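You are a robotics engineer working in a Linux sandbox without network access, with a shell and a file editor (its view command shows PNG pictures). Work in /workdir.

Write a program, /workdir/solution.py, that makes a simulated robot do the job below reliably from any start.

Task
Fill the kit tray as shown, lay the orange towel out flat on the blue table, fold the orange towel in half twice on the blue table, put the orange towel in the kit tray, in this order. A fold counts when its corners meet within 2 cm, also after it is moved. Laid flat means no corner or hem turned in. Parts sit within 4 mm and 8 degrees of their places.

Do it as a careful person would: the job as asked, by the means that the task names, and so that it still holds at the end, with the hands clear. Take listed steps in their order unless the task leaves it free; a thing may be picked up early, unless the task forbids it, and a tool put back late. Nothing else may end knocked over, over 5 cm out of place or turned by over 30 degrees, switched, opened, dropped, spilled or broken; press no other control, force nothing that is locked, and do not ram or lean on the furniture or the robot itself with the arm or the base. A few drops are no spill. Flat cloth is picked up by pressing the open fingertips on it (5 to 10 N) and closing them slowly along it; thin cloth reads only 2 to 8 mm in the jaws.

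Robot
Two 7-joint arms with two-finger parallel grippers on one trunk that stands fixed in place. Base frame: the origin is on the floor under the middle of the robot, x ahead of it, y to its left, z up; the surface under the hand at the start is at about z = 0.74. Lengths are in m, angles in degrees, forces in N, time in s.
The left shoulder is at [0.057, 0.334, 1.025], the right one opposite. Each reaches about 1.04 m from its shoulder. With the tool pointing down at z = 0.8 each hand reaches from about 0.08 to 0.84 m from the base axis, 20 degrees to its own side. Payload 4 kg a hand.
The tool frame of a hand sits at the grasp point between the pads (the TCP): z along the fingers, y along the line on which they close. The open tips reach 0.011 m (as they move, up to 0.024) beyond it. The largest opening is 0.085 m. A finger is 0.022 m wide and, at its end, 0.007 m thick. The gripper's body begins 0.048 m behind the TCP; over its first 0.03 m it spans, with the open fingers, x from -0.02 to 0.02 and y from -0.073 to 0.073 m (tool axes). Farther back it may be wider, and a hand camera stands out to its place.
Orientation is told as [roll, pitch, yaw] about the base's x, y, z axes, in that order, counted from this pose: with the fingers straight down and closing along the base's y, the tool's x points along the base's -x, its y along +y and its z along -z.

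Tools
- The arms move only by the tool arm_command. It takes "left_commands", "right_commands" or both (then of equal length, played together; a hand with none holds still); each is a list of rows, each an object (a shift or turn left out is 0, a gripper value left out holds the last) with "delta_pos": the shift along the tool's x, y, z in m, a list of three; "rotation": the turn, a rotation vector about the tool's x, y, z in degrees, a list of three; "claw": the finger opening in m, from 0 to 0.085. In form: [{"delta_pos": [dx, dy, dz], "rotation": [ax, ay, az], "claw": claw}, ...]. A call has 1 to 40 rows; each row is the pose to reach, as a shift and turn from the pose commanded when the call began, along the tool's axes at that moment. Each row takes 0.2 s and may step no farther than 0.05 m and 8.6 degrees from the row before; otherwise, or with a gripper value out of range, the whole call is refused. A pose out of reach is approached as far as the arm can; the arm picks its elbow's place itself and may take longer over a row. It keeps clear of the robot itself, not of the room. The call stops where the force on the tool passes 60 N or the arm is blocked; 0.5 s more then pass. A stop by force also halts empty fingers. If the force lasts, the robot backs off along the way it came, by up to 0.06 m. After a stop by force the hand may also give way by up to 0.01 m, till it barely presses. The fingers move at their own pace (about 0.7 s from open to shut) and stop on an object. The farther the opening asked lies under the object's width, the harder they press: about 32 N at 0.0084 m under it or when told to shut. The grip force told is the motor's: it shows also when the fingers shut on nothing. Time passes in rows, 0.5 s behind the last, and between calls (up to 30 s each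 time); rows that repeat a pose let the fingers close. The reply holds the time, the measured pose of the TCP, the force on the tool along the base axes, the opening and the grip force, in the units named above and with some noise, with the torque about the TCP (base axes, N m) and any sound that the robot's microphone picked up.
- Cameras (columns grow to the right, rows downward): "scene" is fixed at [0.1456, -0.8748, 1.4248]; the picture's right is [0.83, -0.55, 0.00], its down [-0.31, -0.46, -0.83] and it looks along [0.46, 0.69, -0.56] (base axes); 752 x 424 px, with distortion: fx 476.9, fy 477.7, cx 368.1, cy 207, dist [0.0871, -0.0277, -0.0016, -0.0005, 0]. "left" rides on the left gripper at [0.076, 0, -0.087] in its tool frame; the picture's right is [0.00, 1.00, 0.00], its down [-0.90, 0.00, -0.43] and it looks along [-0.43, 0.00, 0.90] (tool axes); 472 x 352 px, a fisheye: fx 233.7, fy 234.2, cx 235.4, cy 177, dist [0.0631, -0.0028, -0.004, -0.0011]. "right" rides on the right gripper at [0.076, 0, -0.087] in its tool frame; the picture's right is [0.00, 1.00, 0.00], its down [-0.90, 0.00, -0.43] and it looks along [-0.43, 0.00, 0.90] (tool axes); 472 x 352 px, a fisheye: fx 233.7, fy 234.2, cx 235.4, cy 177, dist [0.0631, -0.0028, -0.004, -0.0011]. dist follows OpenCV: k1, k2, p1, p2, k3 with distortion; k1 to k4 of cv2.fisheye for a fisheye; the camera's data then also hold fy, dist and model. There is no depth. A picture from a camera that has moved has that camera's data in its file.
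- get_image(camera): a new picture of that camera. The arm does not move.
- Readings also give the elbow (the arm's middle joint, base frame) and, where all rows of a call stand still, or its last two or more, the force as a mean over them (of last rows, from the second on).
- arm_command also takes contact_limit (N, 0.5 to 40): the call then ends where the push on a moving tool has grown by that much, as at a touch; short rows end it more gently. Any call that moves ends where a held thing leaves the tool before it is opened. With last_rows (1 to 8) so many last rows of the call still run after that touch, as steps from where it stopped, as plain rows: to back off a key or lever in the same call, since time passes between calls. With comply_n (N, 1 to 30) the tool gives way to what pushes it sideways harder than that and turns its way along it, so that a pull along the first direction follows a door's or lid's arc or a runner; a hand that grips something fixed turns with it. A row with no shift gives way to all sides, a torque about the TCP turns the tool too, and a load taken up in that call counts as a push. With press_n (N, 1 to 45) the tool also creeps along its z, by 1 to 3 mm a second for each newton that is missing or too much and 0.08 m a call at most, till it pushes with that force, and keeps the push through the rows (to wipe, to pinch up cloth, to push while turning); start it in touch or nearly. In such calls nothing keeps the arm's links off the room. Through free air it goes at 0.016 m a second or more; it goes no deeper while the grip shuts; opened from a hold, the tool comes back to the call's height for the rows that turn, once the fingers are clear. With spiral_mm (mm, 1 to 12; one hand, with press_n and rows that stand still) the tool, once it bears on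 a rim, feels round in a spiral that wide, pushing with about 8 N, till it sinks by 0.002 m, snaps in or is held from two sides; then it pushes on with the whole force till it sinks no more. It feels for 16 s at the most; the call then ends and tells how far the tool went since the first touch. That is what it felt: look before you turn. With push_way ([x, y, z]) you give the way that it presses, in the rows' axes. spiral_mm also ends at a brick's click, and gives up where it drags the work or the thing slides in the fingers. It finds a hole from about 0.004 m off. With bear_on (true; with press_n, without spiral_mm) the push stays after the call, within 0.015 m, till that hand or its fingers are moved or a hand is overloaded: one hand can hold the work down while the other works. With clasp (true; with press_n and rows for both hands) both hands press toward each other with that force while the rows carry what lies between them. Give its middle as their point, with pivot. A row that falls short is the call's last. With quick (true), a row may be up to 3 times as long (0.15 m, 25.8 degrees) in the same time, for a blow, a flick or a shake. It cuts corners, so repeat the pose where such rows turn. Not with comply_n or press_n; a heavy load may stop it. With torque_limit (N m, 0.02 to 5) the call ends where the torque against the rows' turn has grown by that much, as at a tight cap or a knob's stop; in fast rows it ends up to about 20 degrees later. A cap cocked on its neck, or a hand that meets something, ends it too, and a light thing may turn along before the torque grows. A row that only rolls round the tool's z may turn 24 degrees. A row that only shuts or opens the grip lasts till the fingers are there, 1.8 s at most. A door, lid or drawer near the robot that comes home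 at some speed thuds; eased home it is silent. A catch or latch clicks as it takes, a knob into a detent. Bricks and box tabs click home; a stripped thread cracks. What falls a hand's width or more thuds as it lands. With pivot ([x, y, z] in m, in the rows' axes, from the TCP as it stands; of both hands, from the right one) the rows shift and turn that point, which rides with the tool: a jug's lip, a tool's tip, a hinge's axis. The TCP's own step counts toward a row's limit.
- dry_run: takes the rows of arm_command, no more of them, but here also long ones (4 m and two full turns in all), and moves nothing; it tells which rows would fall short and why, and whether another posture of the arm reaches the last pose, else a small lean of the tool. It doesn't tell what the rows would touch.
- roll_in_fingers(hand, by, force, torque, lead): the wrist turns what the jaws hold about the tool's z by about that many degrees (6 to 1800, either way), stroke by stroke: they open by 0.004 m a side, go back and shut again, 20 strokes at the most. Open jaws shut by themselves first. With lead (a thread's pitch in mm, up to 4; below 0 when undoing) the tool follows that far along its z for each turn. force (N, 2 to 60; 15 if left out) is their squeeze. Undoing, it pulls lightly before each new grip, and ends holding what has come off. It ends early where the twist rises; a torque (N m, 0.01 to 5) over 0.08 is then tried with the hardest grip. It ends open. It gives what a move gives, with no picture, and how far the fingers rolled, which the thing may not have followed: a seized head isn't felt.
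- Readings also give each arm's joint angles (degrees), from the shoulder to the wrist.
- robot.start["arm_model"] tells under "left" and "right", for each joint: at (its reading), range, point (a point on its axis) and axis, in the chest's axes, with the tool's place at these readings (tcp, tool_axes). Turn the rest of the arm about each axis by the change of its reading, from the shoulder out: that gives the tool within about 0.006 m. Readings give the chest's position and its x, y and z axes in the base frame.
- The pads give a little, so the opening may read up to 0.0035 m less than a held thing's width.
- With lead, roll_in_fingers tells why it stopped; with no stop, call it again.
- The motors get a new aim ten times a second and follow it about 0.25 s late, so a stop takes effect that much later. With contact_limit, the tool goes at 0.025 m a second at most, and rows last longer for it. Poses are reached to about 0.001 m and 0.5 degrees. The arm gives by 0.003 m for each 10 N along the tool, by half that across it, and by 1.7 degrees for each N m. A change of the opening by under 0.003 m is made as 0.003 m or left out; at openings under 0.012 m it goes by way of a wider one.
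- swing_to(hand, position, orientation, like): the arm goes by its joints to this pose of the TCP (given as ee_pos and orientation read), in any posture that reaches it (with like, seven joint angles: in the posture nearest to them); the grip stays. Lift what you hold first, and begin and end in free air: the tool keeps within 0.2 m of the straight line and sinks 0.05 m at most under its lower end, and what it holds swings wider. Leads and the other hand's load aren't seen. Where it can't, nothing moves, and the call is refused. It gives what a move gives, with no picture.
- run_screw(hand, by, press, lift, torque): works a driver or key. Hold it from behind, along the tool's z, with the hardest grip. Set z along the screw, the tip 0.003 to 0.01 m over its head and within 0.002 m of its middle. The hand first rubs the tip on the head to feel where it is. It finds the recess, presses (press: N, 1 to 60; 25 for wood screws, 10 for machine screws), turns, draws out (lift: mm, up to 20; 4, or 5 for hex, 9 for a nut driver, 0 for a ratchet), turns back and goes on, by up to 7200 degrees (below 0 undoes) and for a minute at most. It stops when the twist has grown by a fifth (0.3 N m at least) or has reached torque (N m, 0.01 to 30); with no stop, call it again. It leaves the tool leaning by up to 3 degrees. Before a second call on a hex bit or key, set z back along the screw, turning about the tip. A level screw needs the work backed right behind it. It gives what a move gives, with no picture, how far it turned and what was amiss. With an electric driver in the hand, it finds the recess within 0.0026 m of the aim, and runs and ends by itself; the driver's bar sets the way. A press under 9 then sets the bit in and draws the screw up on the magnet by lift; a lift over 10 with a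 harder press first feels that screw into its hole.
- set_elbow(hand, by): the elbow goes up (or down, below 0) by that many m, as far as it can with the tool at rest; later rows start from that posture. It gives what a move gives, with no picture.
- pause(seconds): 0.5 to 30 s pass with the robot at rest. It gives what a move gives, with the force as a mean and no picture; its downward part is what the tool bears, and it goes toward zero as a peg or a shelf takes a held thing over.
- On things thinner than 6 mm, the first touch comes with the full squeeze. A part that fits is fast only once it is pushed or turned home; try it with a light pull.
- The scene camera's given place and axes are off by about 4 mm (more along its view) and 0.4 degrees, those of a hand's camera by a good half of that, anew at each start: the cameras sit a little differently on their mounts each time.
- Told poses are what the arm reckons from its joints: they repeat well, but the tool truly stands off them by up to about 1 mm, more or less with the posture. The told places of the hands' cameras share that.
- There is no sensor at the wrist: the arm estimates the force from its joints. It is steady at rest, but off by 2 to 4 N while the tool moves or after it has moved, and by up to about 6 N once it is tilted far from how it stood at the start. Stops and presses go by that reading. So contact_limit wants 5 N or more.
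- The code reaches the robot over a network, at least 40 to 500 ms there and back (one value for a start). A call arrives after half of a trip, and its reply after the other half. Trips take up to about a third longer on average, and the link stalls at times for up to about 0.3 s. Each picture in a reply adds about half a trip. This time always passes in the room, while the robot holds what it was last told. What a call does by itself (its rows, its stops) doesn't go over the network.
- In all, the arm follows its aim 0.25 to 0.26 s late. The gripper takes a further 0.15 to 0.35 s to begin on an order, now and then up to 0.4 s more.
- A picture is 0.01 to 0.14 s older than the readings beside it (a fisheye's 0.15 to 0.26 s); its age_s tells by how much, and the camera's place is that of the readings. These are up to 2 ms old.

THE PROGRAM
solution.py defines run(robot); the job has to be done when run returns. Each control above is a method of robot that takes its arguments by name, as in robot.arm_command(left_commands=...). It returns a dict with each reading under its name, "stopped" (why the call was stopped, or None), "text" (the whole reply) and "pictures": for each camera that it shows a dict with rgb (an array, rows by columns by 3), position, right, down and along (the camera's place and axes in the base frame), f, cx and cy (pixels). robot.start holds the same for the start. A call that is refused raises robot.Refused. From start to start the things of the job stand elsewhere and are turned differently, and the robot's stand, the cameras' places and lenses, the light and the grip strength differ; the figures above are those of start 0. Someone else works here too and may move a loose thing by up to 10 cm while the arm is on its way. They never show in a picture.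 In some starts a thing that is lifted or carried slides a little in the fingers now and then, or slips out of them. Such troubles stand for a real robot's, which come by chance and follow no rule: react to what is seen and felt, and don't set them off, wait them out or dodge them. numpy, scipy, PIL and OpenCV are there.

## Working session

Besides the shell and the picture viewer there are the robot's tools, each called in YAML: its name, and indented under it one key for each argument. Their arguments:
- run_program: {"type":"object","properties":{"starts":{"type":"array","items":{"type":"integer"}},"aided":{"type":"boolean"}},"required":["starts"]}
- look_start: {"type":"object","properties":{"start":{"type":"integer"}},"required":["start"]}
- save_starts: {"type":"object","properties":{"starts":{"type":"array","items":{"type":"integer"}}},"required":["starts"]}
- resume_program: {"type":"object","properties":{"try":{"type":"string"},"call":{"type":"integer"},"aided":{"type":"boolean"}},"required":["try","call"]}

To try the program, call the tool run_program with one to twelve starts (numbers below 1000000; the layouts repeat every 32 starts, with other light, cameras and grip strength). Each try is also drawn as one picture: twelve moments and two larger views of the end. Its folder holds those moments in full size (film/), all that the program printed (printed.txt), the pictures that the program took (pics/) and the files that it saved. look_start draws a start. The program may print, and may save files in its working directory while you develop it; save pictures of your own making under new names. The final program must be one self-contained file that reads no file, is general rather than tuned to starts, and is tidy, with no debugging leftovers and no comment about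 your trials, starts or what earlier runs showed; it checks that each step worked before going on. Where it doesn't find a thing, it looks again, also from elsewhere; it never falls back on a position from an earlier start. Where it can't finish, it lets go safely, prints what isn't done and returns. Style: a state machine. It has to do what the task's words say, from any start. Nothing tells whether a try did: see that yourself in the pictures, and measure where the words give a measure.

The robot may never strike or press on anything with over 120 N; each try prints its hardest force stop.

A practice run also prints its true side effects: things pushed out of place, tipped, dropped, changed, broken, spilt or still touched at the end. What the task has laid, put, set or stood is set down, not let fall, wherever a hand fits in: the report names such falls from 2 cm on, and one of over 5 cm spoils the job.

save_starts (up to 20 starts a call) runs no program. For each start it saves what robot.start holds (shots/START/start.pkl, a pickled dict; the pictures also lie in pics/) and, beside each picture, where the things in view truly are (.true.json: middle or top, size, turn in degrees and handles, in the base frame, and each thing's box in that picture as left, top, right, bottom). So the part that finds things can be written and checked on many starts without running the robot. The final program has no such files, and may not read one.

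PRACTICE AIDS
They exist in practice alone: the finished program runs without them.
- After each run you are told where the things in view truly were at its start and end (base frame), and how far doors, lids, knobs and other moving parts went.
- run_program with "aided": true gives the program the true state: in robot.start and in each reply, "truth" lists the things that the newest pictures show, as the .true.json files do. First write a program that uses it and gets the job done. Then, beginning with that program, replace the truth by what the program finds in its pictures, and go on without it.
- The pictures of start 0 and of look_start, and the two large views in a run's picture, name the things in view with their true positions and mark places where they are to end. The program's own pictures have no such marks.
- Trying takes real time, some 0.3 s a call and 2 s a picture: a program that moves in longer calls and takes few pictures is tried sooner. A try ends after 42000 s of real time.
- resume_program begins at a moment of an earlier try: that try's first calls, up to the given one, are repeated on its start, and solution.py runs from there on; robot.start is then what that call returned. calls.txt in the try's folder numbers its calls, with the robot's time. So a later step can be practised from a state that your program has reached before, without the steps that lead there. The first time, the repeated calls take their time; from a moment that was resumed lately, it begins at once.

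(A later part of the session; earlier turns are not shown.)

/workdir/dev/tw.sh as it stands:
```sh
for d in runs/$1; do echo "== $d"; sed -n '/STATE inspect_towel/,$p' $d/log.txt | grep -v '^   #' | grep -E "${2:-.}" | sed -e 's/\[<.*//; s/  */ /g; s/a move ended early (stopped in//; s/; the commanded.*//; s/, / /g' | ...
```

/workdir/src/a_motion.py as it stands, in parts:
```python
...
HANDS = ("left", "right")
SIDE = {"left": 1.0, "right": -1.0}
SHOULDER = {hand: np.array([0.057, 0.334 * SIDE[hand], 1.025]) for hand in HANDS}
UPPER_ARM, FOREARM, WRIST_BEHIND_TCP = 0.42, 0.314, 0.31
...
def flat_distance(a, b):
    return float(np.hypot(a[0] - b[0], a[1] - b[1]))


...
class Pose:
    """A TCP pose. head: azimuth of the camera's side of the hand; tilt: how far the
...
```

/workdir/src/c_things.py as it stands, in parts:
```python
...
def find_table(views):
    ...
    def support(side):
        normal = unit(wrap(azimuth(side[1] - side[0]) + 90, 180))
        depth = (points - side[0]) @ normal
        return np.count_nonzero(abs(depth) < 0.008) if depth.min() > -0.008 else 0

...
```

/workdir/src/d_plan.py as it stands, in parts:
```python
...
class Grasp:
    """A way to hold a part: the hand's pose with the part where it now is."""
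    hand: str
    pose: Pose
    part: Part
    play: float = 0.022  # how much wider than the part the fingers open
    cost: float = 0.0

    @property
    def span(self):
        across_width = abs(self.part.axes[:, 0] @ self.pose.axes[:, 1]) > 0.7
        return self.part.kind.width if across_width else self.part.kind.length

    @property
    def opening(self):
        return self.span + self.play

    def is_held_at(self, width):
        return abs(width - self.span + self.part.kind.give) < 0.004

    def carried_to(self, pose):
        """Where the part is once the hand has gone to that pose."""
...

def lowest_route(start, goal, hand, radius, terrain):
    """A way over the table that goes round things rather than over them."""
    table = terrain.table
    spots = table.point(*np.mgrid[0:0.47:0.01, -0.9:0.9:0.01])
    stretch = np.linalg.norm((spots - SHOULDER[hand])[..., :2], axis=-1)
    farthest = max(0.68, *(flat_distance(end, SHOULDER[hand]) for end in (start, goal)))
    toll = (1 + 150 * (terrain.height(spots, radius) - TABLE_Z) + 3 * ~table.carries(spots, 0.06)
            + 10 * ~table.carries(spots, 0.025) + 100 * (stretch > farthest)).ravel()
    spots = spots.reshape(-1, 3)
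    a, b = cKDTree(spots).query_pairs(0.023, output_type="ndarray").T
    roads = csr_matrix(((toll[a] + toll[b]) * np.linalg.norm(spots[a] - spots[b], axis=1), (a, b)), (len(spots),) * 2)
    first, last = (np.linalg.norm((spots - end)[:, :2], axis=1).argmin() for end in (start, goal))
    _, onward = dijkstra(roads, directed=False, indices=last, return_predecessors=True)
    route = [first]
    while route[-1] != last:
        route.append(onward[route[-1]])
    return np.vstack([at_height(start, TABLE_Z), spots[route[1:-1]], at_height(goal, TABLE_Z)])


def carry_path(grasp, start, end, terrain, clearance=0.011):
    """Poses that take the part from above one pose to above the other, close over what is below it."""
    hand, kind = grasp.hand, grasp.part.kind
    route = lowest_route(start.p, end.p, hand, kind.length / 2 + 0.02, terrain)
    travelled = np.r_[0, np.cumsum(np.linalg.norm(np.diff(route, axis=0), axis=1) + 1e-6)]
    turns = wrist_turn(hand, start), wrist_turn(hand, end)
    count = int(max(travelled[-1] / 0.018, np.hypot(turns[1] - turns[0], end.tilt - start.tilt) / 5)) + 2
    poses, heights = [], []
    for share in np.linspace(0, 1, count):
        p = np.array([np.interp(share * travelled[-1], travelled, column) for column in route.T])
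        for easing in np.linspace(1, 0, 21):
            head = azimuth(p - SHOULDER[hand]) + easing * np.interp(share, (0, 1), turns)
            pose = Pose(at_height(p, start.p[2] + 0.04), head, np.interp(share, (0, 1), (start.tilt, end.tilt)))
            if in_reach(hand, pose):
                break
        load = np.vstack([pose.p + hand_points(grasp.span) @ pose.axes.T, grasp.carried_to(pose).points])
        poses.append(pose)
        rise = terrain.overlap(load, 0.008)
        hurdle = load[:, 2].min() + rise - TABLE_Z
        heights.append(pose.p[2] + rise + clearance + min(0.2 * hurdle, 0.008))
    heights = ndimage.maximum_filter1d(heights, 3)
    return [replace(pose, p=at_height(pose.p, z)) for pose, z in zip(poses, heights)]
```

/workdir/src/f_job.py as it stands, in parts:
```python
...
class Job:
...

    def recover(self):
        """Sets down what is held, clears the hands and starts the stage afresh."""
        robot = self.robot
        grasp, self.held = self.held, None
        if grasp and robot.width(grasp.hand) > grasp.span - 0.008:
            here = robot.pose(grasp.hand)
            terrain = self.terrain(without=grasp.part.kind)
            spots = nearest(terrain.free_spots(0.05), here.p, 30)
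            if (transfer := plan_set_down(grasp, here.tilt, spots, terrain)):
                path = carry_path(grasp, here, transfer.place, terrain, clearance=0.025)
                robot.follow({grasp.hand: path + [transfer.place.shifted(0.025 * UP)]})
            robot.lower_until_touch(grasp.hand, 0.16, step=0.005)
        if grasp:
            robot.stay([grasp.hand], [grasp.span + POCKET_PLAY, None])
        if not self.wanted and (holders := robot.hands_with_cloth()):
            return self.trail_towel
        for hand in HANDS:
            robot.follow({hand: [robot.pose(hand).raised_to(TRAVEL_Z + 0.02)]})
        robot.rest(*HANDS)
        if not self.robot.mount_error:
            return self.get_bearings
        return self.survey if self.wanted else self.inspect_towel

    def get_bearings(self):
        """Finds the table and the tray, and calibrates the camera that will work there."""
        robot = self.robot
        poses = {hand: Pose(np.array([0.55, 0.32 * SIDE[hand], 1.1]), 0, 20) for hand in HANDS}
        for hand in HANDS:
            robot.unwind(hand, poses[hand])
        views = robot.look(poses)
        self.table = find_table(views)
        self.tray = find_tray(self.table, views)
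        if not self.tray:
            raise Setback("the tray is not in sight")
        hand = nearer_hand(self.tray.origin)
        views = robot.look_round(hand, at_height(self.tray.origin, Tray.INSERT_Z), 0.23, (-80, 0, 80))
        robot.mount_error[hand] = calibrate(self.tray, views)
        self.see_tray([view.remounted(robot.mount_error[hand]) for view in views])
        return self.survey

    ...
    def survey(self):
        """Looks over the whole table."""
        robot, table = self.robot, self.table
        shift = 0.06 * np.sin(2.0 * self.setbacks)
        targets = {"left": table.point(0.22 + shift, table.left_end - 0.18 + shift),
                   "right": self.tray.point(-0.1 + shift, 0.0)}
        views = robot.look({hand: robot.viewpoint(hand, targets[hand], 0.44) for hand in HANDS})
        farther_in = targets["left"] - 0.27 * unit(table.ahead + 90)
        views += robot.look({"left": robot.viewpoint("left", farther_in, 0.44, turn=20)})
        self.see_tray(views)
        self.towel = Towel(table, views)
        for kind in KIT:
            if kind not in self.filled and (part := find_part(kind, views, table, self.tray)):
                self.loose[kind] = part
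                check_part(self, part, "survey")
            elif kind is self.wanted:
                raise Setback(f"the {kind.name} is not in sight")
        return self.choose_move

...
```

```bash
cd /workdir && ls runs | tail -20 | tr '\n' ' '; grep -n -B6 -A2 "out of reach" runs/025_start7/log.txt runs/026_start7/log.txt 2>/dev/null | cut -c1-260 | head -40
```

```text
022_start18 022_start20 022_start28 022_start6 023_start0 023_start12 023_start13 023_start18 023_start20 023_start26 023_start28 023_start6 024_start0 025_start12 026_start1 026_start13 026_start29 026_start4 026_start5 026_start7 runs/026_start7/log.txt-156-PART gloss again q0.68 [ 2.9 -1.5  0.5] lean 0/0 
runs/026_start7/log.txt-157-   #98 217.8 l [0.4906, 0.5392, 0.8894] [0.1, 40.3, -149.8] F [-0.9, -0.8, -1.0] w 0.0605 0.0 q [-11, 22, 16, 136, 5, -17, -12]  
runs/026_start7/log.txt-158-   #99 221.8 l [0.4906, 0.5394, 0.8144] [0.1, 40.3, -150.2] F [-0.9, 0.0, -0.6] w 0.0605 0.0 q [-13, 37, 14, 139, 5, -35, -14] {'contact_limit': 12} 
runs/026_start7/log.txt-159-   #100 224.0 l [0.4906, 0.5389, 0.8149] [0.0, 39.8, -150.3] F [-1.2, 0.2, -0.4] w 0.0363 42.6 q [-13, 36, 14, 138, 5, -33, -14]  
runs/026_start7/log.txt-160-STATE carry_part
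runs/026_start7/log.txt-161-CARRY 50 [0.011 0.011 0.011 0.011 0.011 0.011 0.011 0.011 0.034 0.011 0.011 0.011 0.011 0.011 0.011 0.05  0.05 ]
runs/026_start7/log.txt:162:   #101 229.8 l [0.4621, 0.4863, 0.8257] [-0.1, 40.3, -159.5] F [-1.3, 1.9, -4.0] w 0.0363 42.1 q [-68, 76, -85, 145, -54, -83, 76]  ['left hand out of reach, approached as far as the arm can: row 5 (row 5: joint 4 at its end (1 is 
runs/026_start7/log.txt:163:SETBACK a move ended early (out of reach)
runs/026_start7/log.txt-164-STATE recover
runs/026_start7/log.txt:165:   #102 235.4 l [0.449, 0.4974, 0.8392] [0.3, 40.2, 152.9] F [-1.7, 0.8, -2.0] w 0.0363 41.8 q [-92, 102, -110, 126, -89, -73, 175]  ['left hand out of reach, approached as far as the arm can: row 17 (row 17: joint 7 at its end (1 i
runs/026_start7/log.txt:166:   #103 237.4 l [0.448, 0.4982, 0.8187] [0.4, 40.1, 153.5] F [-0.2, -2.3, -3.8] w 0.0363 42.0 q [-95, 98, -101, 127, -88, -64, 175] {'contact_limit': 7} ['left hand out of reach, approached as far as the arm can: row 5 (row 5: joint
runs/026_start7/log.txt-167-   #104 239.2 l [0.4482, 0.4983, 0.8189] [0.4, 40.0, 153.5] F [0.5, -1.8, -2.5] w 0.0423 0.1 q [-95, 98, -101, 127, -88, -64, 175]  
runs/026_start7/log.txt-168-   #105 241.0 l [0.448, 0.4978, 0.9305] [0.3, 40.0, 153.4] F [-2.2, 0.9, -4.2] w 0.0423 0.0 q [-94, 85, -114, 122, -104, -68, 175]  
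--
runs/026_start7/log.txt-202-PART gloss again q0.68 [ 0.6 -3.3  0.5] lean 0/0 
runs/026_start7/log.txt-203-   #126 298.6 l [0.4476, 0.4936, 0.8895] [-0.1, 40.3, 165.1] F [-3.3, 1.6, -1.8] w 0.0605 0.0 q [-91, 39, -61, 132, -2, 3, 60]  
runs/026_start7/log.txt-204-   #127 302.6 l [0.4462, 0.4938, 0.8149] [0.4, 40.0, 164.8] F [-1.2, -1.8, 1.5] w 0.0605 0.2 q [-83, 50, -50, 135, 3, -10, 64] {'contact_limit': 12} 
runs/026_start7/log.txt-205-   #128 304.8 l [0.4462, 0.4942, 0.8154] [0.4, 40.0, 164.8] F [-1.9, -1.6, 5.6] w 0.0363 42.1 q [-84, 50, -50, 135, 3, -10, 64]  
runs/026_start7/log.txt-206-STATE carry_part
runs/026_start7/log.txt-207-CARRY 47 [0.011 0.011 0.011 0.011 0.011 0.011 0.011 0.034 0.011 0.011 0.011 0.011 0.011 0.011 0.049 0.049]
runs/026_start7/log.txt:208:   #129 307.3 l [0.4433, 0.4703, 0.8251] [-0.2, 39.9, 179.5] F [0.2, 1.6, -1.1] w 0.0363 41.9 q [-74, 48, -53, 145, -19, -34, 62]  ['left hand out of reach, approached as far as the arm can: row 6 (row 6: joint 4 at its end (1 is at
runs/026_start7/log.txt:209:SETBACK a move ended early (out of reach)
runs/026_start7/log.txt-210-STATE recover
runs/026_start7/log.txt:211:   #130 309.0 l [0.4436, 0.4716, 0.8256] [-0.2, 39.9, -179.7] F [-0.4, 0.4, -2.5] w 0.0363 41.7 q [-78, 53, -62, 145, -31, -38, 75]  ['left hand out of reach, approached as far as the arm can: row 1 (row 1: joint 4 at its end (1 is 
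runs/026_start7/log.txt-212-   #131 311.0 l [0.445, 0.4708, 0.8154] [0.0, 39.7, -179.7] F [0.3, 1.7, -1.6] w 0.0363 41.9 q [-83, 72, -78, 145, -49, -55, 98] {'contact_limit': 7} ["stopped in row 4 (left hand): the force on the tool changed by as much as was as
runs/026_start7/log.txt-213-   #132 312.8 l [0.4447, 0.4713, 0.8157] [-0.1, 39.8, -179.7] F [0.7, 2.3, -2.1] w 0.0423 0.1 q [-83, 72, -78, 145, -48, -55, 98]  
--
runs/026_start7/log.txt-263-   #163 405.0 r [0.6972, -0.2508, 0.8235] [0.4, 40.1, -164.7] F [-0.5, -1.5, 3.2] w 0.0361 42.2 q [-19, 49, -34, 106, 127, 17, -104] {'contact_limit': 7} ["stopped in row 16 (right hand): the force on the tool changed by as much as 
runs/026_start7/log.txt-264-DEPTH 0.3
runs/026_start7/log.txt-265-DEPTH 0.3
runs/026_start7/log.txt-266-   #164 406.9 r [0.6972, -0.2508, 0.8235] [0.4, 40.1, -164.7] F [0.0, -1.4, 2.5] w 0.058 0.0 q [-18, 49, -34, 106, 127, 17, -104]  
runs/026_start7/log.txt-267-   #165 408.8 r [0.6979, -0.2503, 0.9104] [0.3, 40.1, -164.7] F [-1.5, -1.5, 1.3] w 0.058 0.1 q [4, 33, 1, 104, 115, -9, -106]  
runs/026_start7/log.txt-268-STATE choose_move
runs/026_start7/log.txt:269:   #166 413.1 r [0.5999, -0.1715, 0.9096] [0.1, 35.8, 152.2] F [0.3, 0.5, 1.3] w 0.0851 0.0 q [73, 87, 115, 103, 96, -78, -176]  ['right hand out of reach, approached as far as the arm can: row 8 (row 8: joint 7 at its end (1 is at 
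runs/026_start7/log.txt:270:SETBACK a move ended early (out of reach)
runs/026_start7/log.txt-271-STATE recover
runs/026_start7/log.txt-272-   #167 414.3 l [0.3676, 0.7761, 1.0417] [-0.1, 15.0, -125.3] F [-2.2, 0.1, 0.1] w 0.0851 0.0 q [-50, 22, 8, 82, -4, 61, 4]  
```

```bash
cd /workdir && for d in runs/026_*; do echo $d $(grep -n -A3 -m1 "STATE inspect_towel" $d/log.txt | grep -o '#[0-9]* [0-9.]*' | head -1); done; cat build.sh
```

```text
runs/026_start1 #253 572.9
runs/026_start13 #279 589.3
runs/026_start29 #229 563.9
runs/026_start4 #331 705.9
runs/026_start5 #310 666.4
runs/026_start7 #390 975.3
cat src/[a-z]_*.py > solution.py; python3 -m py_compile solution.py
```

```bash
cd /workdir && python3 - <<'E'
import re
p='src/d_plan.py'; s=open(p).read()
s=s.replace('''def lowest_route(start, goal, hand, radius, terrain):''','''def lowest_route(start, goal, hand, tilt, radius, terrain):''')
s=s.replace('''    farthest = max(0.68, *(flat_distance(end, SHOULDER[hand]) for end in (start, goal)))
''','''    ends = [flat_distance(end, SHOULDER[hand]) for end in (start, goal)]
    closest, farthest = min(0.3 + WRIST_BEHIND_TCP * np.sin(np.radians(tilt)), *ends), max(0.68, *ends)
''')
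s=s.replace("100 * (stretch > farthest)).ravel()","100 * ((stretch < closest) | (stretch > farthest))).ravel()")
s=s.replace("lowest_route(start.p, end.p, hand, kind.length / 2 + 0.02, terrain)","lowest_route(start.p, end.p, hand, max(start.tilt, end.tilt), kind.length / 2 + 0.02, terrain)")
open(p,'w').write(s)
p='src/c_things.py'; s=open(p).read()
s=s.replace("if depth.min() > -0.008 else 0","if depth.min() > -0.008 and side[0] @ normal > 0.1 else 0")
open(p,'w').write(s)
p='src/f_job.py'; s=open(p).read()
s=s.replace('''        poses = {hand: Pose(np.array([0.55, 0.32 * SIDE[hand], 1.1]), 0, 20) for hand in HANDS}
''','''        poses = {hand: Pose(np.array([0.55 + self.variation, 0.32 * SIDE[hand], 1.1]), 0, 20) for hand in HANDS}
''')
s=s.replace('''        shift = 0.06 * np.sin(2.0 * self.setbacks)
''','''        shift = self.variation
''')
s=s.replace('''    def recover(self):''','''    @property
    def variation(self):
        """A small shift that makes each new look a different one."""
        return -0.06 * np.sin(2.0 * self.setbacks)

    def recover(self):''')
open(p,'w').write(s)
E
sh build.sh; for d in runs/026_*; do echo $d; grep -B2 -m1 "STATE inspect_towel" $d/log.txt | head -1; head -3 $d/calls.txt | cut -c1-60 | tail -1; done
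```

```text
runs/026_start1
   #252 pic right
3 17.5 s swing_to
runs/026_start13
   #278 pic right
3 17.4 s swing_to
runs/026_start29
   #228 pic right
3 18.6 s swing_to
runs/026_start4
   #330 pic right
3 17.5 s swing_to
runs/026_start5
   #309 pic right
3 17.5 s swing_to
runs/026_start7
   #389 pic right
3 17.9 s swing_to
```

run_program:
  starts: [20,24,26,31,16,3,10,7]
  aided: true

```text
start 20: the program ran to its end; ended at 1016 s after 437 calls; force stops 0; side effects: none; picture: runs/027_start20/film.png
truly, at the start (base frame, m): gloss bottle middle [0.525, 0.296, 0.798], turned 134.0 degrees; rain repellent bottle middle [0.483, 0.167, 0.783], turned -44.0 degrees; scent vial middle [0.743, 0.309, 0.773], turned 57.0 degrees; wax pot middle [0.52, 0.467, 0.764], turned 48.0 degrees; applicator block middle [0.644, 0.341, 0.766], turned 132.0 degrees; orange towel middle [0.712, 0.057, 0.759], its own corners [[0.752, 0.111, 0.743], [0.792, -0.021, 0.744], [0.706, -0.078, 0.754], [0.628, 0.207, 0.743]], 35% lying open; blue table top [0.794, -0.11, 0.74], turned -90.0 degrees; kit tray top [0.595, -0.445, 0.744], turned -90.0 degrees
truly, at the end (base frame, m): gloss bottle middle [0.755, -0.349, 0.806], turned 73.0 degrees; rain repellent bottle middle [0.755, -0.396, 0.791], turned -28.0 degrees; scent vial middle [0.755, -0.438, 0.781], turned -86.0 degrees; wax pot middle [0.754, -0.489, 0.772], turned -95.0 degrees; applicator block middle [0.753, -0.546, 0.774], turned -91.0 degrees; orange towel middle [0.554, -0.045, 0.749], its own corners [[0.441, -0.18, 0.752], [0.464, 0.158, 0.748], [0.731, -0.023, 0.743], [0.467, -0.189, 0.772]], 62% lying open; blue table top [0.794, -0.11, 0.74], turned -90.0 degrees; kit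 tray top [0.597, -0.445, 0.744], turned -90.0 degrees; kit tray middle [0.632, -0.445, 0.756], turned -90.0 degrees

start 24: the program ran to its end; ended at 1067 s after 428 calls; force stops 0; side effects: none; picture: runs/027_start24/film.png
truly, at the start (base frame, m): gloss bottle middle [0.407, 0.291, 0.798], turned 96.0 degrees; rain repellent bottle middle [0.626, 0.417, 0.783], turned 86.0 degrees; scent vial middle [0.423, 0.41, 0.773], turned -96.0 degrees; wax pot middle [0.444, 0.22, 0.764], turned -79.0 degrees; applicator block middle [0.731, 0.197, 0.766], turned 101.0 degrees; orange towel middle [0.668, 0.114, 0.759], its own corners [[0.709, 0.177, 0.743], [0.752, 0.041, 0.743], [0.653, -0.019, 0.743], [0.564, 0.273, 0.743]], 39% lying open; blue table top [0.744, -0.11, 0.74], turned -90.0 degrees; kit tray top [0.545, -0.445, 0.744], turned -90.0 degrees
truly, at the end (base frame, m): gloss bottle middle [0.703, -0.349, 0.806], turned 36.0 degrees; rain repellent bottle middle [0.703, -0.397, 0.791], turned -86.0 degrees; scent vial middle [0.703, -0.437, 0.781], turned -67.0 degrees; wax pot middle [0.702, -0.489, 0.772], turned 161.0 degrees; applicator block middle [0.703, -0.545, 0.774], turned -90.0 degrees; orange towel middle [0.504, 0.052, 0.753], its own corners [[0.433, 0.137, 0.756], [0.47, 0.135, 0.76], [0.414, 0.132, 0.743], [0.421, 0.142, 0.761]], 28% lying open; blue table top [0.744, -0.11, 0.74], turned -90.0 degrees; kit tray top [0.546, -0.445, 0.744], turned -90.0 degrees; folded t-shirt middle [0.615, 0.878, 0.769], turned -89.0 degrees; folded t-shirt middle [0.611, 0.868, 0.749], turned -91.0 degrees

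start 26: the program ran to its end; ended at 1089 s after 440 calls; force stops 0; side effects: none; picture: runs/027_start26/film.png
truly, at the start (base frame, m): gloss bottle middle [0.648, 0.336, 0.798], turned 19.0 degrees; rain repellent bottle middle [0.733, 0.221, 0.783], turned -126.0 degrees; scent vial middle [0.492, 0.215, 0.773], turned -178.0 degrees; wax pot middle [0.548, 0.293, 0.764], turned 170.0 degrees; applicator block middle [0.718, 0.338, 0.766], turned 46.0 degrees; orange towel middle [0.739, 0.081, 0.759], its own corners [[0.779, 0.163, 0.743], [0.833, 0.027, 0.749], [0.762, -0.043, 0.743], [0.625, 0.218, 0.743]], 35% lying open; blue table top [0.844, -0.11, 0.74], turned -90.0 degrees; kit tray top [0.645, -0.445, 0.744], turned -90.0 degrees
truly, at the end (base frame, m): gloss bottle middle [0.802, -0.347, 0.806], turned -26.0 degrees; rain repellent bottle middle [0.803, -0.396, 0.791], turned -130.0 degrees; scent vial middle [0.803, -0.437, 0.781], turned -179.0 degrees; wax pot middle [0.803, -0.488, 0.772], turned 65.0 degrees; applicator block middle [0.803, -0.544, 0.774], turned 90.0 degrees; orange towel middle [0.599, 0.048, 0.746], its own corners [[0.508, -0.169, 0.743], [0.738, -0.021, 0.743], [0.631, 0.28, 0.743], [0.529, 0.092, 0.743]], 73% lying open; blue table top [0.844, -0.11, 0.74], turned -90.0 degrees; kit tray top [0.645, -0.445, 0.744], turned -90.0 degrees; kit tray middle [0.68, -0.445, 0.756], turned -90.0 degrees

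start 31: the program ran to its end; ended at 690 s after 331 calls; force stops 0; side effects: none; picture: runs/027_start31/film.png
truly, at the start (base frame, m): gloss bottle middle [0.482, 0.274, 0.798], turned -113.0 degrees; rain repellent bottle middle [0.544, 0.25, 0.783], turned -94.0 degrees; scent vial middle [0.67, 0.206, 0.773], turned 12.0 degrees; wax pot middle [0.44, 0.11, 0.764], turned -68.0 degrees; applicator block middle [0.566, 0.393, 0.766], turned 18.0 degrees; orange towel middle [0.643, -0.006, 0.76], its own corners [[0.689, 0.038, 0.743], [0.708, -0.099, 0.745], [0.626, -0.136, 0.757], [0.574, 0.157, 0.743]], 35% lying open; blue table top [0.744, -0.16, 0.74], turned -90.0 degrees; kit tray top [0.545, -0.495, 0.744], turned -90.0 degrees; kit tray middle [0.58, -0.495, 0.756], turned -90.0 degrees
truly, at the end (base frame, m): gloss bottle middle [0.701, -0.397, 0.806], turned -145.0 degrees; rain repellent bottle middle [0.702, -0.444, 0.791], turned -49.0 degrees; scent vial middle [0.702, -0.486, 0.781], turned 178.0 degrees; wax pot middle [0.702, -0.537, 0.772], turned -173.0 degrees; applicator block middle [0.702, -0.593, 0.774], turned -90.0 degrees; orange towel middle [0.497, 0.072, 0.752], its own corners [[0.415, 0.159, 0.749], [0.432, 0.156, 0.754], [0.416, 0.14, 0.759], [0.421, 0.163, 0.746]], 27% lying open; blue table top [0.744, -0.16, 0.74], turned -90.0 degrees; kit tray top [0.545, -0.494, 0.744], turned -90.0 degrees

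start 16: the program ran to its end; ended at 1174 s after 463 calls; force stops 0; side effects: none; picture: runs/027_start16/film.png
truly, at the start (base frame, m): gloss bottle middle [0.517, 0.497, 0.798], turned -119.0 degrees; rain repellent bottle middle [0.601, 0.395, 0.783], turned -161.0 degrees; scent vial middle [0.721, 0.452, 0.773], turned -92.0 degrees; wax pot middle [0.7, 0.385, 0.764], turned -12.0 degrees; applicator block middle [0.495, 0.307, 0.766], turned 150.0 degrees; orange towel middle [0.719, 0.194, 0.76], its own corners [[0.757, 0.282, 0.744], [0.819, 0.148, 0.746], [0.757, 0.075, 0.743], [0.593, 0.315, 0.743]], 35% lying open; blue table top [0.794, -0.01, 0.74], turned -90.0 degrees; kit tray top [0.595, -0.345, 0.744], turned -90.0 degrees; kit tray middle [0.63, -0.345, 0.756], turned -90.0 degrees
truly, at the end (base frame, m): gloss bottle middle [0.752, -0.248, 0.806], turned -180.0 degrees; rain repellent bottle middle [0.754, -0.295, 0.791], turned -169.0 degrees; scent vial middle [0.754, -0.335, 0.781], turned -116.0 degrees; wax pot middle [0.753, -0.387, 0.772], turned -138.0 degrees; applicator block middle [0.754, -0.443, 0.774], turned 90.0 degrees; orange towel middle [0.638, 0.267, 0.746], its own corners [[0.526, 0.115, 0.743], [0.568, 0.456, 0.743], [0.59, 0.431, 0.75], [0.554, 0.093, 0.743]], 54% lying open; blue table top [0.794, -0.01, 0.74], turned -90.0 degrees; kit tray top [0.596, -0.345, 0.744], turned -90.0 degrees; wheel nut middle [0.54, -0.95, 0.755], turned -90.0 degrees; wheel nut middle [0.635, -0.94, 0.755], turned -90.0 degrees; folded t-shirt middle [0.665, 0.978, 0.769], turned -89.0 degrees; folded t-shirt middle [0.661, 0.968, 0.749], turned -91.0 degrees

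start 3: the program ran to its end; ended at 836 s after 350 calls; force stops 0; side effects: none; picture: runs/027_start3/film.png
truly, at the start (base frame, m): gloss bottle middle [0.447, 0.126, 0.798], turned 71.0 degrees; rain repellent bottle middle [0.419, 0.006, 0.783], turned 79.0 degrees; scent vial middle [0.717, 0.179, 0.773], turned -66.0 degrees; wax pot middle [0.499, 0.312, 0.764], turned 93.0 degrees; applicator block middle [0.456, 0.218, 0.766], turned -31.0 degrees; orange towel middle [0.59, 0.073, 0.76], its own corners [[0.64, 0.145, 0.743], [0.676, 0.006, 0.746], [0.58, -0.06, 0.743], [0.502, 0.189, 0.743]], 35% lying open; blue table top [0.744, -0.11, 0.74], turned -90.0 degrees; kit tray top [0.545, -0.445, 0.744], turned -90.0 degrees
truly, at the end (base frame, m): gloss bottle middle [0.701, -0.35, 0.806], turned 26.0 degrees; rain repellent bottle middle [0.702, -0.398, 0.791], turned -56.0 degrees; scent vial middle [0.701, -0.438, 0.781], turned -20.0 degrees; wax pot middle [0.701, -0.49, 0.772], turned 78.0 degrees; applicator block middle [0.7, -0.547, 0.774], turned -90.0 degrees; orange towel middle [0.48, 0.069, 0.753], its own corners [[0.398, 0.151, 0.745], [0.406, 0.145, 0.753], [0.381, 0.132, 0.743], [0.424, 0.161, 0.761]], 28% lying open; blue table top [0.744, -0.11, 0.74], turned -90.0 degrees; kit tray top [0.544, -0.446, 0.744], turned -90.0 degrees; folded t-shirt middle [0.615, 0.878, 0.769], turned -89.0 degrees; folded t-shirt middle [0.611, 0.868, 0.749], turned -91.0 degrees

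start 10: the program ran to its end; ended at 1190 s after 506 calls; force stops 0; side effects: none; picture: runs/027_start10/film.png
truly, at the start (base frame, m): gloss bottle middle [0.575, 0.289, 0.798], turned 34.0 degrees; rain repellent bottle middle [0.742, 0.259, 0.783], turned -32.0 degrees; scent vial middle [0.631, 0.483, 0.773], turned -137.0 degrees; wax pot middle [0.436, 0.161, 0.764], turned -6.0 degrees; applicator block middle [0.596, 0.36, 0.766], turned -67.0 degrees; orange towel middle [0.673, 0.144, 0.76], its own corners [[0.721, 0.217, 0.744], [0.757, 0.077, 0.747], [0.675, 0.015, 0.743], [0.569, 0.265, 0.743]], 34% lying open; blue table top [0.744, -0.06, 0.74], turned -90.0 degrees; kit tray top [0.545, -0.395, 0.744], turned -90.0 degrees; kit tray middle [0.58, -0.395, 0.756], turned -90.0 degrees
truly, at the end (base frame, m): gloss bottle middle [0.701, -0.3, 0.806], turned -121.0 degrees; rain repellent bottle middle [0.702, -0.349, 0.791], turned 168.0 degrees; scent vial middle [0.702, -0.39, 0.781], turned -20.0 degrees; wax pot middle [0.701, -0.44, 0.772], turned -112.0 degrees; applicator block middle [0.701, -0.497, 0.774], turned 90.0 degrees; orange towel middle [0.467, 0.058, 0.747], its own corners [[0.501, 0.23, 0.743], [0.521, -0.114, 0.743], [0.53, -0.112, 0.743], [0.507, 0.233, 0.743]], 50% lying open; blue table top [0.744, -0.06, 0.74], turned -90.0 degrees; kit tray top [0.545, -0.396, 0.744], turned -90.0 degrees; kit tray middle [0.58, -0.397, 0.756], turned -90.0 degrees

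start 7: the program ran to its end; ended at 1270 s after 461 calls; force stops 0; side effects: none; picture: runs/027_start7/film.png
truly, at the start (base frame, m): gloss bottle middle [0.492, 0.543, 0.798], turned 161.0 degrees; rain repellent bottle middle [0.408, 0.286, 0.783], turned -151.0 degrees; scent vial middle [0.593, 0.424, 0.773], turned -108.0 degrees; wax pot middle [0.502, 0.434, 0.764], turned -179.0 degrees; applicator block middle [0.453, 0.138, 0.766], turned -88.0 degrees; orange towel middle [0.667, 0.198, 0.76], its own corners [[0.713, 0.27, 0.743], [0.752, 0.132, 0.746], [0.66, 0.066, 0.743], [0.574, 0.352, 0.743]], 36% lying open; blue table top [0.744, -0.01, 0.74], turned -90.0 degrees; kit tray top [0.545, -0.345, 0.744], turned -90.0 degrees; kit tray middle [0.58, -0.345, 0.756], turned -90.0 degrees
truly, at the end (base frame, m): gloss bottle middle [0.701, -0.243, 0.806], turned 85.0 degrees; rain repellent bottle middle [0.702, -0.291, 0.791], turned -120.0 degrees; scent vial middle [0.702, -0.333, 0.781], turned 80.0 degrees; wax pot middle [0.702, -0.384, 0.772], turned -25.0 degrees; applicator block middle [0.703, -0.439, 0.774], turned 91.0 degrees; orange towel middle [0.584, 0.273, 0.747], its own corners [[0.517, 0.429, 0.752], [0.516, 0.097, 0.752], [0.496, 0.106, 0.743], [0.49, 0.449, 0.743]], 52% lying open; blue table top [0.744, -0.01, 0.74], turned -90.0 degrees; kit tray top [0.545, -0.342, 0.744], turned -89.0 degrees; folded t-shirt middle [0.615, 0.978, 0.769], turned -89.0 degrees; folded t-shirt middle [0.611, 0.968, 0.749], turned -91.0 degrees
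```

```bash
cd /workdir; sh dev/tw.sh "027_*" 'TOWEL|FLAT|HEM|GRIP|GAP|SETBACK'
```

```text
== runs/027_start10

TOWEL1 area 0.33 size 215 257 open 0.35 top 75 sides [144 102 296 165]|FLAT? [223 172 160 175] [289 219] [7.2 3.3 3.1 6. ]|HEM [(7.2 True)]|GRIP [0.0061 0.0032]|GAP 0.151 0.0048 0.0023|
TOWEL1 area 0.96 size 347 350 open 0.98 top 12 sides [346 330 333 344]|FLAT? [339 326 332 340] [473 473] [1.2 1.2 0.7 0.8]|GRIP [0.0036 0.004]|
TOWEL2 area 0.50 size 353 179 L (-8 9) R (-30 13) top 20|GRIP [0.0145]|SETBACK a move ended early (out of reach)|SETBACK a move ended early (out of reach)|SETBACK a move ended early (out of reach)|
TOWEL1 area 0.50 size 360 183 open 0.52 top 30 sides [336 31 343 37]|FLAT? [174 334 144 346] [373 377] [1.4 3.7 2.5 1.3]|HEM [(3.9 False) (5.5 True)]|GRIP [0.0061 0.0067]|GRIP [0.0048]|GAP 0.151 0.0044 0.0044|
TOWEL1 area 0.58 size 378 210 open 0.60 top 24 sides [340 98 339 97]|FLAT? [197 351 199 342] [386 412] [0.6 1.2 1. 1.1]|HEM [(1.7 True) (1.8 False)]|GRIP [0.0048 0.0067]|GRIP [0.0057]|GAP 0.151 0.0044 0.0053|
TOWEL1 area 0.60 size 358 222 open 0.62 top 29 sides [344 82 344 102]|FLAT? [207 339 212 341] [396 403] [1.3 1.9 0.8 0.7]|HEM [(1.3 False) (3.3 True)]|GRIP [0.0061 0.0036]|GAP 0.153 0.0048 0.0032|
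TOWEL1 area 0.96 size 354 343 open 0.99 top 11 sides [333 328 348 341]|FLAT? [326 335 334 343] [480 466] [1.9 1.2 0.8 0.7]|HEM [(3.4 True) (7.0 False)]|GRIP [0.004 0.0032]|GAP 0.151 0.004 0.0027|
TOWEL1 area 0.98 size 348 351 open 1.00 top 10 sides [335 345 347 343]|FLAT? [340 336 339 340] [479 480] [1.1 0.9 0.6 0.6]|GRIP [0.0044 0.0036]|
TOWEL2 area 0.49 size 360 178 L (1 1) R (9 11) top 32|GRIP [0.012]|SETBACK a move ended early (out of reach)|SETBACK a move ended early (out of reach)|SETBACK a move ended early (out of reach)|
TOWEL1 area 0.49 size 374 181 open 0.52 top 32 sides [344 68 345 37]|FLAT? [162 339 171 340] [379 378] [0.9 2.6 0.9 1.2]|HEM [(1.8 False) (2.8 True)]|GRIP [0.0048 0.0048]|GAP 0.150 0.0044 0.0048|
== runs/027_start16

TOWEL1 area 0.34 size 218 250 open 0.35 top 76 sides [147 95 290 167]|FLAT? [224 177 161 179] [282 236] [1.3 3. 7. 4.1]|HEM [(5.0 True) (8.8 False)]|GRIP [0.0041 0.0036]|GAP 0.151 0.0036 0.0032|
TOWEL1 area 0.96 size 350 350 open 0.99 top 9 sides [348 336 331 344]|FLAT? [342 331 333 343] [474 481] [0.9 1.5 0.8 0.6]|GRIP [0.0041 0.0041]|
TOWEL2 area 0.49 size 356 174 L (-1 1) R (12 12) top 27|GRIP [0.008]|SETBACK a move ended early (out of reach)|SETBACK a move ended early (out of reach)|SETBACK a move ended early (out of reach)|
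TOWEL1 area 0.49 size 367 174 open 0.51 top 30 sides [348 37 328 24]|FLAT? [163 344 153 350] [390 373] [1.3 3.9 0.8 1.1]|HEM [(2.3 False) (6.0 True)]|GRIP [0.0032 0.0036]|GAP 0.152 0.0028 0.0028|
TOWEL1 area 0.51 size 362 188 open 0.54 top 28 sides [343 49 342 39]|FLAT? [177 343 172 344] [378 393] [1.2 0.9 1. 2.1]|HEM [(1.7 True) (3.3 False)]|GRIP [0.006 0.0064]|GRIP [0.0043]|GAP 0.149 0.0048 0.0043|
TOWEL1 area 0.57 size 359 202 open 0.60 top 19 sides [343 58 342 61]|FLAT? [189 348 190 341] [398 389] [0.9 0.8 0.7 1.2]|HEM [(1.6 False) (2.0 True)]|GRIP [0.0043 0.0032]|GAP 0.151 0.0028 0.0028|
TOWEL1 area 0.97 size 349 350 open 0.99 top 9 sides [334 344 348 343]|FLAT? [341 336 339 342] [481 480] [0.8 0.7 0.6 0.7]|GRIP [0.0036 0.0043]|
TOWEL2 area 0.48 size 348 176 L (0 0) R (5 14) top 26|GRIP [0.0099]|SETBACK a move ended early (out of reach)|SETBACK a move ended early (out of reach)|SETBACK a move ended early (out of reach)|
TOWEL1 area 0.48 size 373 176 open 0.49 top 31 sides [347 34 346 25]|FLAT? [165 343 119 337] [354 380] [1.3 5.4 6.5 1.4]|HEM [(5.5 False) (7.2 True)]|GRIP [0.0041 0.0048]|GAP 0.151 0.0036 0.0048|
TOWEL1 area 0.58 size 386 248 open 0.60 top 34 sides [336 244 347 99]|FLAT? [165 357 238 342] [365 436] [2.4 9.3 0.6 0.8]|HEM [(0.9 False) (4.9 True)]|GRIP [0.0032 0.0032]|GAP 0.151 0.0028 0.0028|
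TOWEL1 area 0.97 size 350 350 open 0.98 top 10 sides [348 342 330 344]|FLAT? [343 332 337 342] [478 479] [0.7 1.2 0.9 0.9]|GRIP [0.0028 0.0043]|
TOWEL2 area 0.50 size 359 178 L (-13 5) R (-25 19) top 20|GRIP [0.0076]|SETBACK a move ended early (out of reach)|SETBACK a move ended early (out of reach)|SETBACK a move ended early (out of reach)|
== runs/027_start20

TOWEL1 area 0.34 size 209 256 open 0.35 top 73 sides [137 103 295 156]|FLAT? [221 169 170 183] [289 231] [2.4 3.3 1.5 3.6]|HEM [(3.1 True) (6.1 False)]|GRIP [0.0041 0.0022]|GAP 0.151 0.0041 0.0022|
TOWEL1 area 0.97 size 349 352 open 1.00 top 13 sides [349 341 334 345]|FLAT? [342 335 340 340] [478 483] [1.5 1.1 0.9 0.5]|GRIP [0.0022 0.0041]|
TOWEL2 area 0.49 size 353 178 L (-23 4) R (-18 15) top 22|GRIP [0.007]|SETBACK a move ended early (out of reach)|SETBACK a move ended early (out of reach)|
TOWEL1 area 0.26 size 182 179 open 0.27 top 46 sides [11 24 21 24]|FLAT? [168 164 168 172] [237 239] [1.3 1.7 1. 0.8]|HEM [(2.7 False) (2.8 True)]|GRIP [0.0041 0.0044]|GAP 0.126 0.0041 0.0041|
TOWEL1 area 0.36 size 205 331 open 0.38 top 32 sides [234 36 240 39]|FLAT? [300 141 229 167] [358 228] [2.9 6.5 4. 0.8]|HEM [(4.2 False) (7.4 True)]|GRIP [0.0041 0.0041]|GAP 0.145 0.0041 0.0037|
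TOWEL1 area 0.32 size 164 368 open 0.37 top 30 sides [291 43 308 43]|FLAT? [355 81 280 126] [334 327] [3. 4.2 8.2 4.5]|HEM [(4.3 True) (6.6 True)]|GRIP [0.0056 0.0085]|GRIP [0.0067]|GAP 0.138 0.0052 0.0059|
TOWEL1 area 0.47 size 357 181 open 0.48 top 31 sides [333 99 329 9]|FLAT? [136 339 171 322] [375 353] [5.3 1.1 0.8 5.3]|HEM [(2.0 False) (5.5 True)]|GRIP [0.003 0.0033]|GAP 0.150 0.0022 0.003|
TOWEL1 area 0.94 size 348 346 open 0.97 top 29 sides [345 340 300 336]|FLAT? [317 308 337 340] [447 472] [2.9 0.9 0.5 0.9]|HEM [(2.5 True) (5.5 False)]|GRIP [0.0033 0.0033]|GAP 0.149 0.003 0.0033|
TOWEL1 area 0.98 size 350 348 open 0.99 top 8 sides [344 343 339 341]|FLAT? [337 338 337 338] [478 477] [1. 1. 0.6 0.8]|GRIP [0.0041 0.0041]|
TOWEL2 area 0.50 size 358 176 L (-6 13) R (-17 18) top 22|GRIP [0.007]|SETBACK a move ended early (out of reach)|SETBACK a move ended early (out of reach)|SETBACK a move ended early (out of reach)|
TOWEL1 area 0.53 size 362 187 open 0.54 top 23 sides [344 26 344 27]|FLAT? [175 342 175 354] [386 393] [0.8 1.5 0.7 1.4]|HEM [(2.5 True) (2.6 False)]|GRIP [0.0037 0.0041]|GAP 0.151 0.003 0.0037|
== runs/027_start24

TOWEL1 area 0.37 size 213 287 open 0.39 top 74 sides [146 115 305 174]|FLAT? [245 149 186 164] [293 232] [ 2.9 5.6 1. 11.4]|HEM [(1.5 True) (5.5 False)]|GRIP [0.0053 0.0037]|GAP 0.151 0.0044 0.0032|
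TOWEL1 area 0.98 size 349 349 open 1.00 top 9 sides [346 342 335 342]|FLAT? [338 334 339 342] [477 481] [1.4 0.7 0.7 0.5]|GRIP [0.0037 0.0032]|
TOWEL2 area 0.52 size 355 189 L (-14 11) R (-37 15) top 20|GRIP [0.008]|SETBACK a move ended early (out of reach)|SETBACK a move ended early (out of reach)|SETBACK a move ended early (out of reach)|SETBACK a move ended early (out of reach)|SETBACK a move ended early (out of reach)|SETBACK a move ended early (out of reach)|SETBACK a move ended early (out of reach)|
TOWEL1 area 0.27 size 186 190 open 0.28 top 48 sides [ 9 38 35 18]|FLAT? [168 164 180 174] [243 242] [1.4 2.8 1. 0.9]|HEM [(2.6 False) (2.8 True)]|GRIP [0.0048 0.0076]|GRIP [0.0087]|GAP 0.119 0.0044 0.008|
TOWEL1 area 0.36 size 315 203 open 0.43 top 48 sides [ 26 191 121 299]|FLAT? [ 96 250 172 296] [262 330] [5.4 3.1 1.1 9.4]|HEM []|GRIP [0.0037]|SETBACK a move ended early (out of reach)|SETBACK a move ended early (out of reach)|SETBACK a move ended early (out of reach)|
TOWEL1 area 0.47 size 412 213 open 0.49 top 34 sides [160 191 205 211]|FLAT? [130 348 114 336] [315 405] [2.4 2.5 5.8 5. ]|HEM [(6.2 True) (7.4 False)]|GRIP [0.0055 0.0069]|GRIP [0.0048]|GAP 0.151 0.0053 0.0037|
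TOWEL1 area 0.54 size 348 256 open 0.55 top 40 sides [219 275 136 336]|FLAT? [137 329 231 335] [344 407] [3.8 3.8 0.7 0.5]|HEM [(1.7 False) (4.2 True)]|GRIP [0.0044 0.0039]|GAP 0.152 0.0044 0.0032|
TOWEL1 area 0.96 size 348 347 open 1.00 top 12 sides [338 346 342 332]|FLAT? [339 335 332 340] [471 480] [0.9 2.1 0.9 0.6]|HEM [(1.4 False) (3.6 True)]|GRIP [0.0044 0.0039]|GAP 0.154 0.0037 0.0039|
TOWEL1 area 0.97 size 349 349 open 1.00 top 17 sides [339 335 341 344]|FLAT? [337 339 339 340] [482 477] [0.9 0.8 0.7 0.7]|GRIP [0.0037 0.0037]|
TOWEL2 area 0.50 size 356 185 L (8 5) R (-33 15) top 25|GRIP [0.0087]|SETBACK a move ended early (out of reach)|SETBACK a move ended early (out of reach)|
== runs/027_start26

TOWEL1 area 0.34 size 212 261 open 0.35 top 74 sides [146 99 294 163]|FLAT? [222 170 167 179] [289 226] [2.9 3.3 3.9 4.6]|HEM [(5.0 True) (8.9 False)]|GRIP [0.0043 0.0026]|GAP 0.141 0.0043 0.0023|
TOWEL1 area 0.94 size 348 350 open 0.98 top 11 sides [348 338 325 341]|FLAT? [337 325 337 341] [470 479] [1.2 0.9 0.7 0.5]|HEM [(2.8 True) (5.8 False)]|GRIP [0.004 0.0036]|GAP 0.152 0.004 0.0033|
TOWEL1 area 0.98 size 349 350 open 1.00 top 9 sides [346 345 340 343]|FLAT? [340 339 341 342] [479 484] [1.1 0.7 0.6 0.4]|GRIP [0.0036 0.004]|
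TOWEL2 area 0.49 size 354 174 L (-3 4) R (6 9) top 26|GRIP [0.0099]|SETBACK a move ended early (out of reach)|SETBACK a move ended early (out of reach)|SETBACK a move ended early (out of reach)|
TOWEL1 area 0.49 size 370 175 open 0.50 top 29 sides [341 24 348 55]|FLAT? [164 340 135 348] [373 377] [1.2 5.9 2.6 1.2]|HEM [(3.8 False) (5.2 True)]|GRIP [0.005 0.004]|GAP 0.152 0.004 0.004|
TOWEL1 area 0.58 size 380 240 open 0.64 top 35 sides [343 119 329 182]|FLAT? [156 349 223 342] [366 419] [2.7 2.4 0.9 0.7]|HEM [(1.3 False) (3.2 True)]|GRIP [0.004 0.0036]|GAP 0.154 0.0033 0.0033|
TOWEL1 area 0.97 size 349 347 open 1.00 top 11 sides [339 342 348 337]|FLAT? [339 336 333 342] [479 476] [0.8 1.3 0.6 0.5]|GRIP [0.0026 0.004]|
TOWEL2 area 0.50 size 356 175 L (-4 4) R (-5 13) top 26|GRIP [0.0083]|SETBACK a move ended early (out of reach)|SETBACK a move ended early (out of reach)|SETBACK a move ended early (out of reach)|
TOWEL1 area 0.48 size 369 172 open 0.51 top 36 sides [339 93 344 39]|FLAT? [160 341 160 344] [380 376] [0.9 0.9 2.3 1.5]|HEM [(1.9 True) (2.7 False)]|GRIP [0.0073 0.004]|GRIP [0.0043]|GAP 0.150 0.0036 0.0033|
TOWEL1 area 0.61 size 387 297 open 0.68 top 28 sides [342 332 341 76]|FLAT? [231 372 184 200] [370 314] [2.2 2.1 4.4 5.9]|HEM [(6.9 True) (8.1 False)]|GRIP [0.0 0.0026]|SETBACK the towel has slipped out|SETBACK a move ended early (out of reach)|SETBACK a move ended early (out of reach)|
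TOWEL1 area 0.58 size 465 243 open 0.61 top 38 sides [293 199 260 235]|FLAT? [155 417 82 350] [435 361] [4.6 3. 7. 5.4]|HEM [(2.7 True) (6.6 False)]|GRIP [0.0069 0.0043]|GRIP [0.0053]|GAP 0.150 0.0043 0.004|
== runs/027_start3

TOWEL1 area 0.34 size 222 257 open 0.35 top 75 sides [143 116 260 144]|FLAT? [219 162 155 191] [277 229] [3.8 3.8 1.4 5.8]|HEM [(4.5 True) (7.2 False)]|GRIP [0.0047 0.0032]|GAP 0.142 0.0044 0.0029|
TOWEL1 area 0.99 size 351 350 open 1.00 top 12 sides [346 342 334 340]|FLAT? [339 336 339 342] [480 479] [1.3 0.9 0.6 0.6]|GRIP [0.0029 0.0036]|
TOWEL2 area 0.53 size 359 194 L (-14 15) R (-41 15) top 20|GRIP [0.0108]|SETBACK a move ended early (out of reach)|SETBACK a move ended early (out of reach)|SETBACK a move ended early (out of reach)|SETBACK a move ended early (out of reach)|SETBACK a move ended early (out of reach)|SETBACK a move ended early (out of reach)|SETBACK a move ended early (out of reach)|
TOWEL1 area 0.27 size 186 198 open 0.29 top 48 sides [13 41 38 21]|FLAT? [171 165 188 176] [247 248] [1.5 2.9 0.9 0.9]|HEM [(2.2 False) (3.0 True)]|GRIP [0.0036 0.0]|SETBACK  row 3 (right hand): the held thing left the tool|SETBACK a move ended early (out of reach)|SETBACK a move ended early (out of reach)|SETBACK a move ended early (out of reach)|
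TOWEL1 area 0.39 size 352 201 open 0.41 top 45 sides [ 27 174 154 286]|FLAT? [130 261 126 307] [335 284] [5.2 7.1 4.9 3. ]|HEM [(4.1 False) (4.8 True)]|GRIP [0.0076 0.0029]|GRIP [0.0072]|GAP 0.151 0.0061 0.0029|
TOWEL1 area 0.44 size 271 318 open 0.44 top 51 sides [312 320 57 164]|FLAT? [192 209 307 243] [238 391] [8.4 4.2 0.9 1.4]|HEM [(5.4 False) (5.8 False)]|GRIP [0.0032 0.0036]|GAP 0.150 0.0025 0.0032|
TOWEL1 area 0.98 size 350 351 open 1.00 top 11 sides [333 339 347 342]|FLAT? [341 336 336 342] [481 477] [0.7 1. 0.8 0.6]|GRIP [0.004 0.0044]|
TOWEL2 area 0.51 size 364 187 L (23 4) R (-23 25) top 22|GRIP [0.0068]|SETBACK a move ended early (out of reach)|
== runs/027_start31

TOWEL1 area 0.34 size 221 253 open 0.35 top 75 sides [138 90 297 165]|FLAT? [229 171 172 181] [296 229] [2. 3.1 3.4 2.7]|HEM [(3.8 True) (7.6 False)]|GRIP [0.0052 0.0023]|GAP 0.152 0.0044 0.0023|
TOWEL1 area 0.97 size 349 353 open 0.99 top 13 sides [349 341 334 341]|FLAT? [342 336 341 342] [481 482] [1. 1. 0.4 0.6]|GRIP [0.0036 0.0044]|
TOWEL2 area 0.49 size 357 180 L (-1 -2) R (20 8) top 26|GRIP [0.012]|SETBACK a move ended early (out of reach)|SETBACK a move ended early (out of reach)|SETBACK a move ended early (out of reach)|SETBACK a move ended early (out of reach)|SETBACK a move ended early (out of reach)|SETBACK a move ended early (out of reach)|SETBACK a move ended early (out of reach)|SETBACK a move ended early (out of reach)|SETBACK a move ended early (out of reach)|SETBACK a move ended early (out of reach)|SETBACK a move ended early (out of reach)|
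== runs/027_start7

TOWEL1 area 0.35 size 222 259 open 0.36 top 75 sides [143 113 298 161]|FLAT? [224 174 163 189] [291 231] [2.9 3.2 2.2 5.3]|HEM [(3.7 True) (7.7 False)]|GRIP [0.0039 0.0037]|GAP 0.150 0.0039 0.0032|
TOWEL1 area 0.98 size 349 351 open 1.00 top 9 sides [348 341 338 345]|FLAT? [343 338 339 342] [479 484] [1.5 0.7 0.7 0.6]|GRIP [0.0028 0.0037]|
TOWEL2 area 0.53 size 355 192 L (-25 17) R (-37 19) top 19|GRIP [0.0071]|SETBACK a move ended early (out of reach)|SETBACK a move ended early (out of reach)|SETBACK a move ended early (out of reach)|
TOWEL1 area 0.51 size 357 193 open 0.53 top 42 sides [345 40 344 64]|FLAT? [180 341 178 323] [366 388] [1.4 1.2 1.7 1.8]|HEM [(2.6 True) (3.4 False)]|GRIP [0.0032 0.0037]|GAP 0.153 0.0032 0.0032|
TOWEL1 area 0.98 size 348 351 open 1.00 top 9 sides [338 343 348 345]|FLAT? [341 337 339 342] [481 480] [1.2 0.9 0.5 0.8]|GRIP [0.0028 0.0032]|
TOWEL2 area 0.52 size 351 187 L (-22 2) R (-28 -2) top 18|GRIP [0.0087]|SETBACK a move ended early (out of reach)|SETBACK a move ended early (out of reach)|SETBACK a move ended early (out of reach)|
TOWEL1 area 0.52 size 384 193 open 0.53 top 37 sides [343 85 341 53]|FLAT? [127 341 161 337] [391 343] [1.5 1.2 2.5 5.7]|HEM [(2.6 True) (6.1 False)]|GRIP [0.0039 0.0037]|GAP 0.152 0.0039 0.0028|
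TOWEL1 area 0.98 size 349 350 open 1.00 top 12 sides [348 339 337 346]|FLAT? [341 338 339 342] [478 485] [1.1 0.5 0.7 0.3]|GRIP [0.0028 0.0037]|
TOWEL2 area 0.51 size 354 182 L (-24 6) R (-24 9) top 18|GRIP [0.0097]|SETBACK a move ended early (out of reach)|SETBACK a move ended early (out of reach)|SETBACK a move ended early (out of reach)|
TOWEL1 area 0.54 size 371 192 open 0.56 top 22 sides [340 31 345 59]|FLAT? [172 341 181 353] [393 386] [0.9 2.9 1.2 1.5]|HEM [(2.6 True) (2.7 False)]|GRIP [0.0032 0.0028]|GAP 0.150 0.0028 0.0023|
TOWEL1 area 0.97 size 348 351 open 0.99 top 9 sides [335 344 348 339]|FLAT? [341 334 339 340] [476 483] [0.9 0.9 0.8 0.6]|GRIP [0.0037 0.0044]|
TOWEL2 area 0.50 size 357 180 L (-26 -1) R (-5 8) top 26|GRIP [0.0097]|SETBACK a move ended early (out of reach)|SETBACK a move ended early (out of reach)|
```

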